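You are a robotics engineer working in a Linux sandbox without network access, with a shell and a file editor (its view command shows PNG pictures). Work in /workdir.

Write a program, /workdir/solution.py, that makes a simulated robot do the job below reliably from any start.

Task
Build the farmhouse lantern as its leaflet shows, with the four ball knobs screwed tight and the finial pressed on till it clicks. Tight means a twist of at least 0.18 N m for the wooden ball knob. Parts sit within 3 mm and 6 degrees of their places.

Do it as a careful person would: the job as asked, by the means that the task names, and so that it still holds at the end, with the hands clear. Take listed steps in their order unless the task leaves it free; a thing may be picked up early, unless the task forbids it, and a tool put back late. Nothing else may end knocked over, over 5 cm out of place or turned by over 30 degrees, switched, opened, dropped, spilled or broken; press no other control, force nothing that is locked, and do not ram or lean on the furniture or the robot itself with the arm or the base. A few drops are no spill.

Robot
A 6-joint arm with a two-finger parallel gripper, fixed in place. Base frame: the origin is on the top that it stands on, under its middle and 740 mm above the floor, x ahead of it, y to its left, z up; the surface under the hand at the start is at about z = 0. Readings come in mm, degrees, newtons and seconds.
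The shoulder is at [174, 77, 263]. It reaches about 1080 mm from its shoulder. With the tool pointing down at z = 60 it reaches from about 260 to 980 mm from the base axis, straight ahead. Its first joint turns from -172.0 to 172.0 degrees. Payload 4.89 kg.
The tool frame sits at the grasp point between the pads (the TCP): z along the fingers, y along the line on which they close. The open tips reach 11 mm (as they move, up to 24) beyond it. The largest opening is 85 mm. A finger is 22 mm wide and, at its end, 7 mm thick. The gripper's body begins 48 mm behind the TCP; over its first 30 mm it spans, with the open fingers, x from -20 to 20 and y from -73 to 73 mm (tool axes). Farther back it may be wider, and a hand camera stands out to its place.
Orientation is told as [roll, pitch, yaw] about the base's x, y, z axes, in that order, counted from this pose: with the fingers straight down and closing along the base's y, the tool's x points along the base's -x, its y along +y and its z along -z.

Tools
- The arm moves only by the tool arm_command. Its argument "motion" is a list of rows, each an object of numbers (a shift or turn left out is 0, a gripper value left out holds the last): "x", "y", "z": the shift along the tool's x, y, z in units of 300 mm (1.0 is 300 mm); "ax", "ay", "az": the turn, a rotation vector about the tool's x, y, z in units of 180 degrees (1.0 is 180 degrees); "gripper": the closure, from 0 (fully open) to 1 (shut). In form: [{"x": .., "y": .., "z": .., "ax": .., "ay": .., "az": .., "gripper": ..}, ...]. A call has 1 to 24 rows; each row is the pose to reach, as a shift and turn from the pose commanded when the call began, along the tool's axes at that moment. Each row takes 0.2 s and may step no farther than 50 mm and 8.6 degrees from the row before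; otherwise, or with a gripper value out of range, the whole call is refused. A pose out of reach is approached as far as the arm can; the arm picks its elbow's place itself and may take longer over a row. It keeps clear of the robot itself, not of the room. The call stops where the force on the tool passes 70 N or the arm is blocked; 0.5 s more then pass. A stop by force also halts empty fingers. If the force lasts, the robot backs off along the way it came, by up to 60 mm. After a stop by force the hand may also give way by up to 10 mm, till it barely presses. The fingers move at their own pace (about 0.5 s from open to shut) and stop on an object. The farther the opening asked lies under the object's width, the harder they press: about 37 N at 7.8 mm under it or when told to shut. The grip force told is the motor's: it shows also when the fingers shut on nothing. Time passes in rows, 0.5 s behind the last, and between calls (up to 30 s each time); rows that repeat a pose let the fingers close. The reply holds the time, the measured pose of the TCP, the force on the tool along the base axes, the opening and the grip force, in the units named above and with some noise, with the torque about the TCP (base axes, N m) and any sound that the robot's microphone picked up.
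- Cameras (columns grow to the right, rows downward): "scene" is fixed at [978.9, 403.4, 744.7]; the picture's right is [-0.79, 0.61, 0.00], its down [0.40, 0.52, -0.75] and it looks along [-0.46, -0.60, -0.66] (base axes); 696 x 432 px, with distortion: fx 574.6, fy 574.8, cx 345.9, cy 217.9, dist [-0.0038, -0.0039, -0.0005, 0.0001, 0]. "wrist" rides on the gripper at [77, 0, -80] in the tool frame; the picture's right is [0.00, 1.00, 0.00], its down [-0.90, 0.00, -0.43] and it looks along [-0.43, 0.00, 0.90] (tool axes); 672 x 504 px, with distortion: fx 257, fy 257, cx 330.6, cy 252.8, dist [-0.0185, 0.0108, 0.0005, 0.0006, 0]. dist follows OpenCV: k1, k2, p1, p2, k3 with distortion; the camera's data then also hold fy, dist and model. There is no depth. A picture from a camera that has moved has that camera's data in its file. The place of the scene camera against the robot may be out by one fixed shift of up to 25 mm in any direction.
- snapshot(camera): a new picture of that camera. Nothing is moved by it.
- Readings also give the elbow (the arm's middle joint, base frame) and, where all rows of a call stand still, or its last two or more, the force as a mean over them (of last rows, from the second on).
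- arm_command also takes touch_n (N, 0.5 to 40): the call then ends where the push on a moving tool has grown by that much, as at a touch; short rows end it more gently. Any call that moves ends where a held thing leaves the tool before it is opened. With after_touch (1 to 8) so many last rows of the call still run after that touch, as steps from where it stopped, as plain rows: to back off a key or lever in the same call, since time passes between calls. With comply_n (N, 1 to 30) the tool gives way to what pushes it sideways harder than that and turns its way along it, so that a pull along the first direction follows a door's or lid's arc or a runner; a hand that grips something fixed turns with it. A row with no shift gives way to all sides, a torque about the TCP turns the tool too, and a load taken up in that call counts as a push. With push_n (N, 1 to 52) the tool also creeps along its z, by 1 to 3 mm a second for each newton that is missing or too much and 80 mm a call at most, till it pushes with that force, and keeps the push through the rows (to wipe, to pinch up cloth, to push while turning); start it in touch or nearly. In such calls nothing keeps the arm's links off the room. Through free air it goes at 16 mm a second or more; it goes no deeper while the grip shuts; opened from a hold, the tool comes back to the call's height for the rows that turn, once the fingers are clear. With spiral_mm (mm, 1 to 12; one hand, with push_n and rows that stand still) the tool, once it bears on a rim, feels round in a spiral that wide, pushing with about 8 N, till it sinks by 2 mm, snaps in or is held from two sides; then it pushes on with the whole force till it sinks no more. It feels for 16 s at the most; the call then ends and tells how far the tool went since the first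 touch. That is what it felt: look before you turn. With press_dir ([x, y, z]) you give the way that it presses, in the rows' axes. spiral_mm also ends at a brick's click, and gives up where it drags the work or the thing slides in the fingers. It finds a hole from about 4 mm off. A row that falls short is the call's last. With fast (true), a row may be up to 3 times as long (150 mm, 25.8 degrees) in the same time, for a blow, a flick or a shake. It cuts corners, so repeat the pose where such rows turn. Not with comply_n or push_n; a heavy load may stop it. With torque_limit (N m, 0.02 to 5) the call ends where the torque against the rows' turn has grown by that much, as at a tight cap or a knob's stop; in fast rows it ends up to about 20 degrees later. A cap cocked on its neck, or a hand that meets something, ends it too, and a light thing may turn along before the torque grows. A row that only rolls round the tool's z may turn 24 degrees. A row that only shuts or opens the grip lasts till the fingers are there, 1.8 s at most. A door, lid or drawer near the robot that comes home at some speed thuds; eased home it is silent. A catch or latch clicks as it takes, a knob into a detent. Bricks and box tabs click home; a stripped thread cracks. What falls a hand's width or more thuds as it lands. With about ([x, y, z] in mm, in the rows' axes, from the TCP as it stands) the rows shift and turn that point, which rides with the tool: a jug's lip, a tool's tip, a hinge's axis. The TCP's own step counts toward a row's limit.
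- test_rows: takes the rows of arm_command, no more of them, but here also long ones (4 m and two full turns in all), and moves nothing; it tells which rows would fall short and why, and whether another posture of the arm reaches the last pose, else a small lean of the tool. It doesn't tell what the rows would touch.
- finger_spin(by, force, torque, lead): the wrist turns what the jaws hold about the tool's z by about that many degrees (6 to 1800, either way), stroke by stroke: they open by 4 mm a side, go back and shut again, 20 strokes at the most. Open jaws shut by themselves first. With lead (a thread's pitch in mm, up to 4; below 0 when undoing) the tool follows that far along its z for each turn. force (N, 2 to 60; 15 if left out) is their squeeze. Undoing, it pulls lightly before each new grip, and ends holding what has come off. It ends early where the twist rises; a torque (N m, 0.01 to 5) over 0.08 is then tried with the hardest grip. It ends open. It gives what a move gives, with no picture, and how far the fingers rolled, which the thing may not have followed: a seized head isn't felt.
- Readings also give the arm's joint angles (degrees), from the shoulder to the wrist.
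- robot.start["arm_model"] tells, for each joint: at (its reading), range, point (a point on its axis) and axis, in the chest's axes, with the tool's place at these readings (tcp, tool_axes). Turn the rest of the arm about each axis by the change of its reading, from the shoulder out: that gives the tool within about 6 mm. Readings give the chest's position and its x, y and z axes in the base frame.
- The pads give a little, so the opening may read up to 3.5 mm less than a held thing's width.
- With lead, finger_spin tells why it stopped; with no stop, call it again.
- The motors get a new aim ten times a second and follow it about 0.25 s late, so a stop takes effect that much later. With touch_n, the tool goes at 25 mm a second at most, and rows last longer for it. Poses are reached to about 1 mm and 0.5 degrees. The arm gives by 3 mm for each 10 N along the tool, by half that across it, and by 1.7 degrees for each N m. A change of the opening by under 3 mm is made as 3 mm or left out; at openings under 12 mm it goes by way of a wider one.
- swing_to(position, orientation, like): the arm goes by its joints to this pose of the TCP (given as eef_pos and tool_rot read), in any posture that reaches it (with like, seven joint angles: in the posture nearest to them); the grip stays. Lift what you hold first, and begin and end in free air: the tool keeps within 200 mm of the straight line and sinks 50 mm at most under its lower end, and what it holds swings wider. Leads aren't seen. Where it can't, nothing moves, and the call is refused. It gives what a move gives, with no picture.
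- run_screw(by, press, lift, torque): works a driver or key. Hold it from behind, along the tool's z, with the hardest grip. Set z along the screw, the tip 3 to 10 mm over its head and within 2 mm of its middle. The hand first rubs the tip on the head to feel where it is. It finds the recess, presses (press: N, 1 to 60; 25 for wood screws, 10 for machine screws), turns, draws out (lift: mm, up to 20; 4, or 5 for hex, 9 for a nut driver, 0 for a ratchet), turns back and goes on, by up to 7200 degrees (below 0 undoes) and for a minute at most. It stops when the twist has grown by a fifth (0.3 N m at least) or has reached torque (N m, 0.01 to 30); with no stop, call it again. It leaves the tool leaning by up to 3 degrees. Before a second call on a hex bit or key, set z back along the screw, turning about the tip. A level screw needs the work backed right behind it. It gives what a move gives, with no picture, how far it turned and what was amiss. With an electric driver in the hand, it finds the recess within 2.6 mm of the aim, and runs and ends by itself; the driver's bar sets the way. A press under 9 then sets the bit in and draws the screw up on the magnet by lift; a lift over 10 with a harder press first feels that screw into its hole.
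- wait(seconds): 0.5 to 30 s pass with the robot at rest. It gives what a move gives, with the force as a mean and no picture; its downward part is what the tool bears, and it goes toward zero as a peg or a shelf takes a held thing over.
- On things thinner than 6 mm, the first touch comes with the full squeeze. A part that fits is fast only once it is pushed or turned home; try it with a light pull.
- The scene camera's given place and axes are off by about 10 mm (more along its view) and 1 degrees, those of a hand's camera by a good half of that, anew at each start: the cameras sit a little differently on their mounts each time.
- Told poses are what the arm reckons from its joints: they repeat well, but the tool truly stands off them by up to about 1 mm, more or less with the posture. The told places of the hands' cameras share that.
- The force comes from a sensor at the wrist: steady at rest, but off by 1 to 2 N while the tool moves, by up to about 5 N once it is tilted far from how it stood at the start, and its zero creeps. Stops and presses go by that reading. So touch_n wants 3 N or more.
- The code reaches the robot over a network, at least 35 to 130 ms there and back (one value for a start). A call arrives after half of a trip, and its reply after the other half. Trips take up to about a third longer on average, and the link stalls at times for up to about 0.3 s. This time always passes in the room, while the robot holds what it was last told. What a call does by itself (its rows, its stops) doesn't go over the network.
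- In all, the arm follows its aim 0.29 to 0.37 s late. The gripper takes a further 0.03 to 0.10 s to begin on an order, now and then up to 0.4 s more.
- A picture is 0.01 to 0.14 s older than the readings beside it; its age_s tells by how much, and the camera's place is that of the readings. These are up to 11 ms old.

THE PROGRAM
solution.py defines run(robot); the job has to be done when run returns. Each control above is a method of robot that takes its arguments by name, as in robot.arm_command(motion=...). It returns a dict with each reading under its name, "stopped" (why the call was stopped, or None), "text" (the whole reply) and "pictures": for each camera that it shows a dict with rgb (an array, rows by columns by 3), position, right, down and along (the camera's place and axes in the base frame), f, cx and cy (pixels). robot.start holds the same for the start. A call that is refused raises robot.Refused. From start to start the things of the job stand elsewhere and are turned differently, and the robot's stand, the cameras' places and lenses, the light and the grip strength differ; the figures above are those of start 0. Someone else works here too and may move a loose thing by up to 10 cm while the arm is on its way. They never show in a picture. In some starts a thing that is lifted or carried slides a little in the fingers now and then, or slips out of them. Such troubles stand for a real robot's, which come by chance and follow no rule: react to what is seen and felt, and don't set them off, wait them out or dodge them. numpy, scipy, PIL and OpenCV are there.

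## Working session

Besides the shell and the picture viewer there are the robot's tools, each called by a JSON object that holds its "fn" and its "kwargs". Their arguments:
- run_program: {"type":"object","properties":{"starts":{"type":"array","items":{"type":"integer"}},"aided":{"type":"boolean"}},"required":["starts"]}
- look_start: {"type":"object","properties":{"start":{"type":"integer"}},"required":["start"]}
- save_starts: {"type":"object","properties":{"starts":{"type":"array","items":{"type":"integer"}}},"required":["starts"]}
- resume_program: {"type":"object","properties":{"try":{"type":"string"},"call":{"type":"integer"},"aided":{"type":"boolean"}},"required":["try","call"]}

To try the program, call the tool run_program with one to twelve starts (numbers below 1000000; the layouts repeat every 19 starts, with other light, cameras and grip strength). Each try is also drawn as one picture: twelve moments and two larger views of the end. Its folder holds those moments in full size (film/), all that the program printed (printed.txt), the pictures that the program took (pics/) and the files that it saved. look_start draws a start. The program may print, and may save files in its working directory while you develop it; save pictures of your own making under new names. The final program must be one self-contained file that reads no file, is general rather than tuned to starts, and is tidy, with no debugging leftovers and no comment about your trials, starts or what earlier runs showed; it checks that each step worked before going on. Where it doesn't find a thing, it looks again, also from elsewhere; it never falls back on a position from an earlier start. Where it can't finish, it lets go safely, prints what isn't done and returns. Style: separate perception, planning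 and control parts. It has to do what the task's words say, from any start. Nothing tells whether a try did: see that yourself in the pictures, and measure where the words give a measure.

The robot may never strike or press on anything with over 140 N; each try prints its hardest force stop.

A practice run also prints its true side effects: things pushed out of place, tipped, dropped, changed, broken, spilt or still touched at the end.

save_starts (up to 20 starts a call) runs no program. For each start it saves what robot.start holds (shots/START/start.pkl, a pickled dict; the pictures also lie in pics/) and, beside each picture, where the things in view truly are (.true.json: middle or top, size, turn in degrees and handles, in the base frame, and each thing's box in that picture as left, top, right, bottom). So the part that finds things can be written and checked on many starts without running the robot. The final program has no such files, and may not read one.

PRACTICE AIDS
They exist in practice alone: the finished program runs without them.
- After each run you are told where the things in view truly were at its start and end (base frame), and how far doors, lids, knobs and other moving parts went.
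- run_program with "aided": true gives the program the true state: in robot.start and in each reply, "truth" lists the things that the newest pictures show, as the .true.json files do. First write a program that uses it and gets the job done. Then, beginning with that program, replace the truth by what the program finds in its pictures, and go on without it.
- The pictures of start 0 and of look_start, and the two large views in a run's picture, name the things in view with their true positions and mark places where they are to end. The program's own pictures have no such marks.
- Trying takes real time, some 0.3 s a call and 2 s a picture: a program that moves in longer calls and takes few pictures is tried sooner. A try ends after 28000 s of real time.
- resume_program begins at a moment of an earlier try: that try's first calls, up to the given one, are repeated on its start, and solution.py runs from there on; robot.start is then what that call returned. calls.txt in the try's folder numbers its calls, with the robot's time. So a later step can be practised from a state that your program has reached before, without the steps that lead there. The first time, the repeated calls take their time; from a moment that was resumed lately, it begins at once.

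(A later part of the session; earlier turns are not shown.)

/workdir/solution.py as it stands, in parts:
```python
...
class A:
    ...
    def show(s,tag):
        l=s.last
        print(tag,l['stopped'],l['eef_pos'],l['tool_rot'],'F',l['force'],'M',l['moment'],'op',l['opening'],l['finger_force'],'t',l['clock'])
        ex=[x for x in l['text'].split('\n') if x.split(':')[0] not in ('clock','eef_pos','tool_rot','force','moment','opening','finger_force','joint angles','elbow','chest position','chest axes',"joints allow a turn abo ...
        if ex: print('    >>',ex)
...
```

```bash
cd /workdir; sed -i 's/^        l=s.last$/        l=s.last\n        if not l["stopped"]: return/' solution.py; python3 -c "
import pickle,cv2,numpy as np
L=pickle.load(open('runs/005_start1/log.pkl','rb'))
ims=[cv2.imdecode(p['png'],1)[:,:,::-1] for p in L]
ims=[ims[i] for i in (0,1,2,3,4,5,6,7,8)]
cv2.imwrite('v/a.png',np.vstack([np.hstack(ims[k:k+3]) for k in (0,3,6)]))
"
```

```text
(no output)
```

View /workdir/v/a.png

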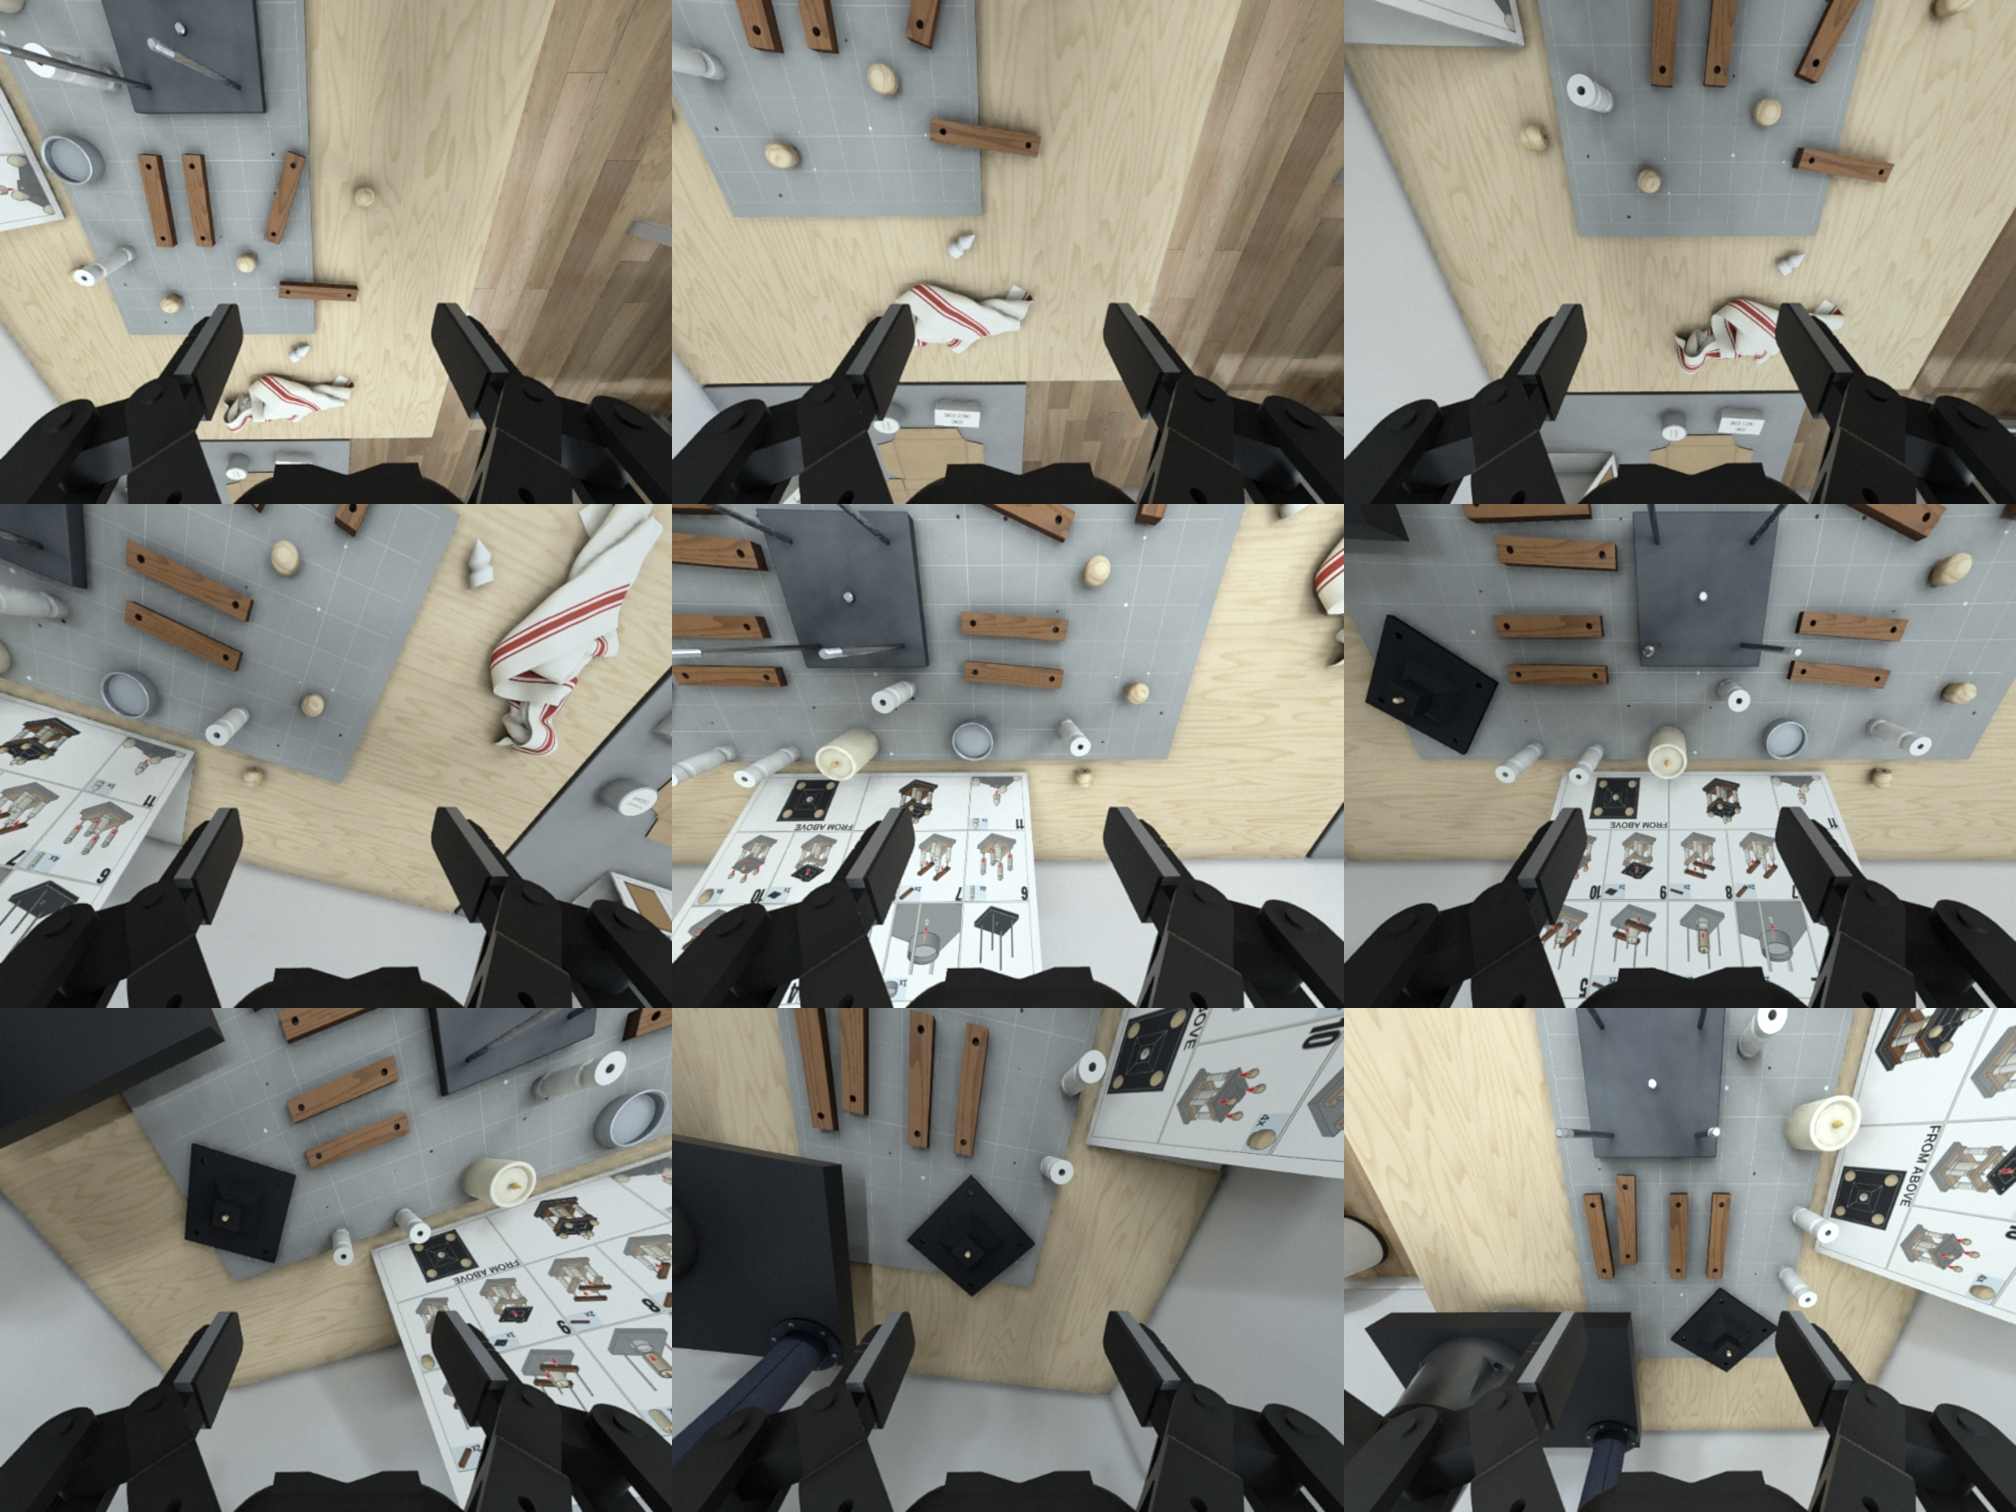

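{"fn": "run_program", "kwargs": {"starts": [0,2,3,4,5,6,7,8,9]}}

```text
start 0: the program ran to its end; ended at 39 s after 29 calls; force stops 0; side effects: none; picture: runs/006_start0/film.png
truly, at the start (base frame, mm): slate lantern base middle [479.0, -76.0, 94.0], turned 58.0 degrees; candle cup middle [508.0, -412.0, 20.0], turned 176.0 degrees; flameless candle middle [517.0, -325.0, 51.0], turned 79.0 degrees; lantern rail middle [273.0, -157.0, 16.0], turned -178.0 degrees; lantern rail middle [654.0, -97.0, 14.0], turned 131.0 degrees; lantern rail middle [273.0, -214.0, 16.0], turned -179.0 degrees; lantern rail middle [797.0, -130.0, 16.0], turned -34.0 degrees; white spindle middle [297.0, -357.0, 49.0], turned -62.0 degrees; white spindle middle [676.0, -453.0, 49.0], turned -10.0 degrees; white spindle middle [225.0, -419.0, 49.0], turned 126.0 degrees; white spindle middle [571.0, -433.0, 49.0], turned -51.0 degrees; lantern rail middle [285.0, -258.0, 16.0], turned 175.0 degrees; lantern rail middle [643.0, -270.0, 16.0], turned 176.0 degrees; lantern rail middle [78.0, -277.0, 16.0], turned -153.0 degrees; lantern rail middle [643.0, -327.0, 16.0], turned 175.0 degrees; lantern roof middle [106.0, -432.0, 37.0], turned 109.0 degrees
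truly, at the end (base frame, mm): slate lantern base middle [479.0, -76.0, 94.0], turned 58.0 degrees; candle cup middle [508.0, -412.0, 20.0], turned 176.0 degrees; flameless candle middle [517.0, -325.0, 51.0], turned 79.0 degrees; lantern rail middle [273.0, -157.0, 16.0], turned -178.0 degrees; lantern rail middle [654.0, -97.0, 14.0], turned 131.0 degrees; lantern rail middle [273.0, -214.0, 16.0], turned -179.0 degrees; lantern rail middle [797.0, -130.0, 16.0], turned -34.0 degrees; white spindle middle [297.0, -357.0, 49.0], turned -62.0 degrees; white spindle middle [676.0, -453.0, 49.0], turned -10.0 degrees; white spindle middle [225.0, -419.0, 49.0], turned 126.0 degrees; white spindle middle [571.0, -433.0, 49.0], turned -51.0 degrees; lantern rail middle [285.0, -258.0, 16.0], turned 175.0 degrees; lantern rail middle [643.0, -270.0, 16.0], turned 176.0 degrees; lantern rail middle [78.0, -277.0, 16.0], turned -153.0 degrees; lantern rail middle [643.0, -327.0, 16.0], turned 175.0 degrees; lantern roof middle [106.0, -432.0, 37.0], turned 109.0 degrees

start 2: the program ran to its end; ended at 40 s after 29 calls; force stops 0; side effects: none; picture: runs/006_start2/film.png
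truly, at the start (base frame, mm): slate lantern base middle [418.0, -205.0, 98.0], turned -70.0 degrees; candle cup middle [467.0, -437.0, 20.0], turned -4.0 degrees; flameless candle middle [436.0, -359.0, 51.0], turned 79.0 degrees; lantern rail middle [245.0, -170.0, 16.0], turned -178.0 degrees; lantern rail middle [647.0, -148.0, 16.0], turned 42.0 degrees; lantern rail middle [245.0, -227.0, 16.0], turned -179.0 degrees; lantern rail middle [615.0, -227.0, 16.0], turned 177.0 degrees; white spindle middle [314.0, -403.0, 49.0], turned 13.0 degrees; white spindle middle [680.0, -420.0, 49.0], turned -152.0 degrees; white spindle middle [237.0, -456.0, 49.0], turned 154.0 degrees; white spindle middle [588.0, -455.0, 49.0], turned -20.0 degrees; lantern rail middle [245.0, -284.0, 16.0], turned -180.0 degrees; lantern rail middle [615.0, -284.0, 16.0], turned 176.0 degrees; lantern rail middle [245.0, -341.0, 16.0], turned 179.0 degrees; lantern rail middle [615.0, -341.0, 16.0], turned 175.0 degrees; lantern roof middle [27.0, -400.0, 37.0], turned 83.0 degrees
truly, at the end (base frame, mm): slate lantern base middle [418.0, -205.0, 98.0], turned -70.0 degrees; candle cup middle [467.0, -437.0, 20.0], turned -4.0 degrees; flameless candle middle [436.0, -359.0, 51.0], turned 79.0 degrees; lantern rail middle [245.0, -170.0, 16.0], turned -178.0 degrees; lantern rail middle [647.0, -148.0, 16.0], turned 42.0 degrees; lantern rail middle [245.0, -227.0, 16.0], turned -179.0 degrees; lantern rail middle [615.0, -227.0, 16.0], turned 177.0 degrees; white spindle middle [314.0, -403.0, 49.0], turned 13.0 degrees; white spindle middle [680.0, -420.0, 49.0], turned -152.0 degrees; white spindle middle [237.0, -456.0, 49.0], turned 154.0 degrees; white spindle middle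 [588.0, -455.0, 49.0], turned -20.0 degrees; lantern rail middle [245.0, -284.0, 16.0], turned -180.0 degrees; lantern rail middle [615.0, -284.0, 16.0], turned 176.0 degrees; lantern rail middle [245.0, -341.0, 16.0], turned 179.0 degrees; lantern rail middle [615.0, -341.0, 16.0], turned 175.0 degrees; lantern roof middle [27.0, -400.0, 37.0], turned 83.0 degrees

start 3: the program ran to its end; ended at 39 s after 29 calls; force stops 0; side effects: none; picture: runs/006_start3/film.png
truly, at the start (base frame, mm): slate lantern base middle [456.0, -186.0, 98.0], turned -93.0 degrees; candle cup middle [495.0, -402.0, 20.0], turned -73.0 degrees; flameless candle middle [384.0, -410.0, 51.0], turned -180.0 degrees; lantern rail middle [274.0, -113.0, 7.0], turned -4.0 degrees; lantern rail middle [613.0, -228.0, 16.0], turned -93.0 degrees; lantern rail middle [263.0, -195.0, 16.0], turned -143.0 degrees; lantern rail middle [602.0, -34.0, 7.0], turned 176.0 degrees; white spindle middle [319.0, -417.0, 49.0], turned 8.0 degrees; white spindle middle [603.0, -395.0, 49.0], turned 69.0 degrees; white spindle middle [137.0, -299.0, 49.0], turned 129.0 degrees; white spindle middle [632.0, -461.0, 49.0], turned -17.0 degrees; lantern rail middle [244.0, -284.0, 16.0], turned -180.0 degrees; lantern rail middle [418.0, -316.0, 16.0], turned 11.0 degrees; lantern rail middle [244.0, -341.0, 16.0], turned 179.0 degrees; lantern rail middle [689.0, -374.0, 16.0], turned -85.0 degrees; lantern roof middle [52.0, -421.0, 37.0], turned -157.0 degrees
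truly, at the end (base frame, mm): slate lantern base middle [456.0, -186.0, 98.0], turned -93.0 degrees; candle cup middle [495.0, -402.0, 20.0], turned -73.0 degrees; flameless candle middle [384.0, -410.0, 51.0], turned -180.0 degrees; lantern rail middle [274.0, -113.0, 7.0], turned -4.0 degrees; lantern rail middle [613.0, -228.0, 16.0], turned -93.0 degrees; lantern rail middle [263.0, -195.0, 16.0], turned -143.0 degrees; lantern rail middle [602.0, -34.0, 7.0], turned 176.0 degrees; white spindle middle [319.0, -417.0, 49.0], turned 8.0 degrees; white spindle middle [603.0, -395.0, 49.0], turned 69.0 degrees; white spindle middle [632.0, -461.0, 49.0], turned -17.0 degrees; lantern rail middle [244.0, -284.0, 16.0], turned -180.0 degrees; lantern rail middle [418.0, -316.0, 16.0], turned 11.0 degrees; lantern rail middle [244.0, -341.0, 16.0], turned 179.0 degrees; lantern rail middle [689.0, -374.0, 16.0], turned -85.0 degrees; lantern roof middle [52.0, -421.0, 37.0], turned -157.0 degrees; wooden ball knob middle [667.0, -195.0, 24.0], turned -99.0 degrees

start 4: the program ran to its end; ended at 41 s after 29 calls; force stops 0; side effects: none; picture: runs/006_start4/film.png
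truly, at the start (base frame, mm): slate lantern base middle [437.0, -246.0, 98.0], turned -180.0 degrees; candle cup middle [482.0, -401.0, 20.0], turned -180.0 degrees; flameless candle middle [392.0, -401.0, 51.0], turned -180.0 degrees; lantern rail middle [286.0, -122.0, 16.0], turned 39.0 degrees; lantern rail middle [756.0, -172.0, 16.0], turned -3.0 degrees; lantern rail middle [274.0, -216.0, 16.0], turned 5.0 degrees; lantern rail middle [622.0, -217.0, 16.0], turned 177.0 degrees; white spindle middle [322.0, -435.0, 49.0], turned -54.0 degrees; white spindle middle [552.0, -442.0, 49.0], turned -51.0 degrees; white spindle middle [228.0, -455.0, 49.0], turned 74.0 degrees; white spindle middle [653.0, -450.0, 49.0], turned 111.0 degrees; lantern rail middle [97.0, -318.0, 16.0], turned -16.0 degrees; lantern rail middle [622.0, -274.0, 16.0], turned 176.0 degrees; lantern rail middle [247.0, -371.0, 16.0], turned 177.0 degrees; lantern rail middle [662.0, -357.0, 16.0], turned -137.0 degrees; lantern roof middle [84.0, -439.0, 37.0], turned 90.0 degrees
truly, at the end (base frame, mm): slate lantern base middle [437.0, -246.0, 98.0], turned -180.0 degrees; candle cup middle [482.0, -401.0, 20.0], turned -180.0 degrees; flameless candle middle [392.0, -401.0, 51.0], turned -180.0 degrees; lantern rail middle [286.0, -122.0, 16.0], turned 39.0 degrees; lantern rail middle [756.0, -172.0, 16.0], turned -3.0 degrees; lantern rail middle [274.0, -216.0, 16.0], turned 5.0 degrees; lantern rail middle [622.0, -217.0, 16.0], turned 177.0 degrees; white spindle middle [322.0, -435.0, 49.0], turned -54.0 degrees; white spindle middle [552.0, -442.0, 49.0], turned -51.0 degrees; white spindle middle [653.0, -450.0, 49.0], turned 111.0 degrees; lantern rail middle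 [97.0, -318.0, 16.0], turned -16.0 degrees; lantern rail middle [622.0, -274.0, 16.0], turned 176.0 degrees; lantern rail middle [662.0, -357.0, 16.0], turned -137.0 degrees; lantern roof middle [84.0, -439.0, 37.0], turned 90.0 degrees; wooden ball knob middle [578.0, -61.0, 15.0], turned -19.0 degrees; wooden ball knob middle [681.0, -15.0, 15.0], turned -93.0 degrees

start 5: the program ran to its end; ended at 39 s after 29 calls; force stops 0; side effects: none; picture: runs/006_start5/film.png
truly, at the start (base frame, mm): slate lantern base middle [429.0, -255.0, 98.0], turned -180.0 degrees; candle cup middle [685.0, -431.0, 20.0], turned -88.0 degrees; flameless candle middle [406.0, -425.0, 51.0], turned 149.0 degrees; lantern rail middle [261.0, -116.0, 13.0], turned 18.0 degrees; lantern rail middle [592.0, -51.0, 7.0], turned -85.0 degrees; lantern rail middle [244.0, -227.0, 16.0], turned -179.0 degrees; lantern rail middle [711.0, -48.0, 7.0], turned 36.0 degrees; white spindle middle [290.0, -401.0, 49.0], turned 5.0 degrees; white spindle middle [527.0, -401.0, 49.0], turned 164.0 degrees; white spindle middle [225.0, -330.0, 49.0], turned -55.0 degrees; white spindle middle [588.0, -459.0, 49.0], turned 86.0 degrees; lantern rail middle [244.0, -284.0, 16.0], turned -180.0 degrees; lantern rail middle [614.0, -283.0, 16.0], turned 176.0 degrees; lantern rail middle [169.0, -388.0, 16.0], turned -87.0 degrees; lantern rail middle [614.0, -340.0, 16.0], turned 175.0 degrees; lantern roof middle [-13.0, -360.0, 36.0], turned 113.0 degrees
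truly, at the end (base frame, mm): slate lantern base middle [429.0, -255.0, 98.0], turned -180.0 degrees; candle cup middle [685.0, -431.0, 20.0], turned -88.0 degrees; flameless candle middle [406.0, -425.0, 51.0], turned 149.0 degrees; lantern rail middle [261.0, -116.0, 13.0], turned 18.0 degrees; lantern rail middle [592.0, -51.0, 7.0], turned -85.0 degrees; lantern rail middle [244.0, -227.0, 16.0], turned -179.0 degrees; lantern rail middle [711.0, -48.0, 7.0], turned 36.0 degrees; white spindle middle [290.0, -401.0, 49.0], turned 5.0 degrees; white spindle middle [527.0, -401.0, 49.0], turned 164.0 degrees; white spindle middle [225.0, -330.0, 49.0], turned -55.0 degrees; white spindle middle [588.0, -459.0, 49.0], turned 86.0 degrees; lantern rail middle [244.0, -284.0, 16.0], turned -180.0 degrees; lantern rail middle [614.0, -283.0, 16.0], turned 176.0 degrees; lantern rail middle [169.0, -388.0, 16.0], turned -87.0 degrees; lantern rail middle [614.0, -340.0, 16.0], turned 175.0 degrees; lantern roof middle [-13.0, -360.0, 36.0], turned 113.0 degrees

start 6: the program ran to its end; ended at 39 s after 29 calls; force stops 0; side effects: none; picture: runs/006_start6/film.png
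truly, at the start (base frame, mm): slate lantern base middle [494.0, -127.0, 96.0], turned -9.0 degrees; candle cup middle [524.0, -409.0, 20.0], turned -180.0 degrees; flameless candle middle [439.0, -452.0, 51.0], turned 83.0 degrees; lantern rail middle [356.0, -133.0, 16.0], turned -84.0 degrees; lantern rail middle [664.0, -169.0, 16.0], turned 178.0 degrees; lantern rail middle [294.0, -227.0, 16.0], turned -179.0 degrees; lantern rail middle [684.0, -70.0, 7.0], turned -4.0 degrees; white spindle middle [438.0, -372.0, 49.0], turned 178.0 degrees; white spindle middle [740.0, -436.0, 49.0], turned 57.0 degrees; white spindle middle [261.0, -464.0, 49.0], turned -71.0 degrees; white spindle middle [607.0, -407.0, 49.0], turned 89.0 degrees; lantern rail middle [294.0, -284.0, 16.0], turned -180.0 degrees; lantern rail middle [622.0, -262.0, 16.0], turned -168.0 degrees; lantern rail middle [308.0, -372.0, 16.0], turned -88.0 degrees; lantern rail middle [664.0, -340.0, 16.0], turned 175.0 degrees; lantern roof middle [109.0, -385.0, 37.0], turned 87.0 degrees
truly, at the end (base frame, mm): slate lantern base middle [494.0, -127.0, 96.0], turned -9.0 degrees; candle cup middle [524.0, -409.0, 20.0], turned -180.0 degrees; flameless candle middle [439.0, -452.0, 51.0], turned 83.0 degrees; lantern rail middle [356.0, -133.0, 16.0], turned -84.0 degrees; lantern rail middle [664.0, -169.0, 16.0], turned 178.0 degrees; lantern rail middle [294.0, -227.0, 16.0], turned -179.0 degrees; lantern rail middle [684.0, -70.0, 7.0], turned -4.0 degrees; white spindle middle [438.0, -372.0, 49.0], turned 178.0 degrees; white spindle middle [740.0, -436.0, 49.0], turned 57.0 degrees; white spindle middle [261.0, -464.0, 49.0], turned -71.0 degrees; white spindle middle [607.0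, -407.0, 49.0], turned 89.0 degrees; lantern rail middle [294.0, -284.0, 16.0], turned -180.0 degrees; lantern rail middle [622.0, -262.0, 16.0], turned -168.0 degrees; lantern rail middle [308.0, -372.0, 16.0], turned -88.0 degrees; lantern rail middle [664.0, -340.0, 16.0], turned 175.0 degrees; lantern roof middle [109.0, -385.0, 37.0], turned 87.0 degrees

start 7: the program ran to its end; ended at 43 s after 29 calls; force stops 0; side effects: none; picture: runs/006_start7/film.png
truly, at the start (base frame, mm): slate lantern base middle [419.0, -163.0, 97.0], turned -175.0 degrees; candle cup middle [475.0, -410.0, 20.0], turned 180.0 degrees; flameless candle middle [596.0, -277.0, 51.0], turned 102.0 degrees; lantern rail middle [245.0, -170.0, 16.0], turned -178.0 degrees; lantern rail middle [609.0, -91.0, 13.0], turned 105.0 degrees; lantern rail middle [245.0, -227.0, 16.0], turned -179.0 degrees; lantern rail middle [720.0, -206.0, 16.0], turned -174.0 degrees; white spindle middle [362.0, -283.0, 49.0], turned 36.0 degrees; white spindle middle [557.0, -468.0, 49.0], turned -93.0 degrees; white spindle middle [179.0, -385.0, 49.0], turned 86.0 degrees; white spindle middle [580.0, -389.0, 49.0], turned -74.0 degrees; lantern rail middle [250.0, -276.0, 16.0], turned -10.0 degrees; lantern rail middle [436.0, -333.0, 16.0], turned -6.0 degrees; lantern rail middle [245.0, -341.0, 16.0], turned 179.0 degrees; lantern rail middle [615.0, -341.0, 16.0], turned 175.0 degrees; lantern roof middle [56.0, -348.0, 37.0], turned -147.0 degrees
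truly, at the end (base frame, mm): slate lantern base middle [419.0, -163.0, 97.0], turned -175.0 degrees; candle cup middle [475.0, -410.0, 20.0], turned 180.0 degrees; flameless candle middle [596.0, -277.0, 51.0], turned 102.0 degrees; lantern rail middle [245.0, -170.0, 16.0], turned -178.0 degrees; lantern rail middle [609.0, -91.0, 13.0], turned 105.0 degrees; lantern rail middle [245.0, -227.0, 16.0], turned -179.0 degrees; lantern rail middle [720.0, -206.0, 16.0], turned -174.0 degrees; white spindle middle [362.0, -283.0, 49.0], turned 36.0 degrees; white spindle middle [557.0, -468.0, 49.0], turned -93.0 degrees; white spindle middle [580.0, -389.0, 49.0], turned -74.0 degrees; lantern rail middle [250.0, -276.0, 16.0], turned -10.0 degrees; lantern rail middle [436.0, -333.0, 16.0], turned -6.0 degrees; lantern rail middle [245.0, -341.0, 16.0], turned 179.0 degrees; lantern rail middle [615.0, -341.0, 16.0], turned 175.0 degrees; lantern roof middle [56.0, -348.0, 37.0], turned -147.0 degrees; wooden ball knob middle [563.0, 8.0, 15.0], turned 147.0 degrees

start 8: the program ran to its end; ended at 37 s after 29 calls; force stops 0; side effects: none; picture: runs/006_start8/film.png
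truly, at the start (base frame, mm): slate lantern base middle [434.0, -116.0, 95.0], turned -74.0 degrees; candle cup middle [475.0, -410.0, 20.0], turned -180.0 degrees; flameless candle middle [382.0, -431.0, 51.0], turned 51.0 degrees; lantern rail middle [252.0, -132.0, 16.0], turned 77.0 degrees; lantern rail middle [764.0, -146.0, 16.0], turned 107.0 degrees; lantern rail middle [245.0, -227.0, 16.0], turned -179.0 degrees; lantern rail middle [694.0, -143.0, 16.0], turned -97.0 degrees; white spindle middle [314.0, -400.0, 49.0], turned -98.0 degrees; white spindle middle [473.0, -283.0, 49.0], turned -175.0 degrees; white spindle middle [230.0, -395.0, 49.0], turned -151.0 degrees; white spindle middle [354.0, -307.0, 49.0], turned 123.0 degrees; lantern rail middle [245.0, -284.0, 16.0], turned -180.0 degrees; lantern rail middle [615.0, -284.0, 16.0], turned 176.0 degrees; lantern rail middle [245.0, -341.0, 16.0], turned 179.0 degrees; lantern rail middle [615.0, -341.0, 16.0], turned 175.0 degrees; lantern roof middle [23.0, -363.0, 37.0], turned -4.0 degrees
truly, at the end (base frame, mm): slate lantern base middle [434.0, -116.0, 95.0], turned -74.0 degrees; candle cup middle [475.0, -410.0, 20.0], turned -180.0 degrees; flameless candle middle [382.0, -431.0, 51.0], turned 51.0 degrees; lantern rail middle [252.0, -132.0, 16.0], turned 77.0 degrees; lantern rail middle [764.0, -146.0, 16.0], turned 107.0 degrees; lantern rail middle [245.0, -227.0, 16.0], turned -179.0 degrees; lantern rail middle [694.0, -143.0, 16.0], turned -97.0 degrees; white spindle middle [314.0, -400.0, 49.0], turned -98.0 degrees; white spindle middle [473.0, -283.0, 49.0], turned -175.0 degrees; white spindle middle [354.0, -307.0, 49.0], turned 123.0 degrees; lantern rail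 middle [245.0, -284.0, 16.0], turned -180.0 degrees; lantern rail middle [615.0, -284.0, 16.0], turned 176.0 degrees; lantern rail middle [245.0, -341.0, 16.0], turned 179.0 degrees; lantern rail middle [615.0, -341.0, 16.0], turned 175.0 degrees; lantern roof middle [23.0, -363.0, 37.0], turned -4.0 degrees; wooden ball knob middle [623.0, -170.0, 24.0], turned 120.0 degrees

start 9: the program ran to its end; ended at 40 s after 29 calls; force stops 0; side effects: none; picture: runs/006_start9/film.png
truly, at the start (base frame, mm): slate lantern base middle [430.0, -255.0, 98.0], turned 180.0 degrees; candle cup middle [475.0, -410.0, 20.0], turned -180.0 degrees; flameless candle middle [398.0, -420.0, 51.0], turned 20.0 degrees; lantern rail middle [245.0, -170.0, 16.0], turned -178.0 degrees; lantern rail middle [723.0, -45.0, 7.0], turned -4.0 degrees; lantern rail middle [245.0, -227.0, 16.0], turned -179.0 degrees; lantern rail middle [615.0, -227.0, 16.0], turned 177.0 degrees; white spindle middle [278.0, -455.0, 49.0], turned -42.0 degrees; white spindle middle [565.0, -420.0, 49.0], turned 180.0 degrees; white spindle middle [106.0, -448.0, 49.0], turned 67.0 degrees; white spindle middle [683.0, -417.0, 49.0], turned -143.0 degrees; lantern rail middle [245.0, -284.0, 16.0], turned 180.0 degrees; lantern rail middle [615.0, -284.0, 16.0], turned 176.0 degrees; lantern rail middle [202.0, -333.0, 16.0], turned -9.0 degrees; lantern rail middle [615.0, -341.0, 16.0], turned 175.0 degrees; lantern roof middle [-9.0, -362.0, 36.0], turned -12.0 degrees
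truly, at the end (base frame, mm): slate lantern base middle [430.0, -255.0, 98.0], turned 180.0 degrees; candle cup middle [475.0, -410.0, 20.0], turned -180.0 degrees; flameless candle middle [398.0, -420.0, 51.0], turned 20.0 degrees; lantern rail middle [245.0, -170.0, 16.0], turned -178.0 degrees; lantern rail middle [723.0, -45.0, 7.0], turned -4.0 degrees; lantern rail middle [245.0, -227.0, 16.0], turned -179.0 degrees; lantern rail middle [615.0, -227.0, 16.0], turned 177.0 degrees; white spindle middle [278.0, -455.0, 49.0], turned -42.0 degrees; white spindle middle [106.0, -448.0, 49.0], turned 67.0 degrees; white spindle middle [683.0, -417.0, 49.0], turned -143.0 degrees; lantern rail middle [245.0, -284.0, 16.0], turned 180.0 degrees; lantern rail middle [615.0, -284.0, 16.0], turned 176.0 degrees; lantern rail middle [202.0, -333.0, 16.0], turned -9.0 degrees; lantern rail middle [615.0, -341.0, 16.0], turned 175.0 degrees; lantern roof middle [-9.0, -362.0, 36.0], turned -12.0 degrees; wooden ball knob middle [582.0, -77.0, 15.0], turned 78.0 degrees
```

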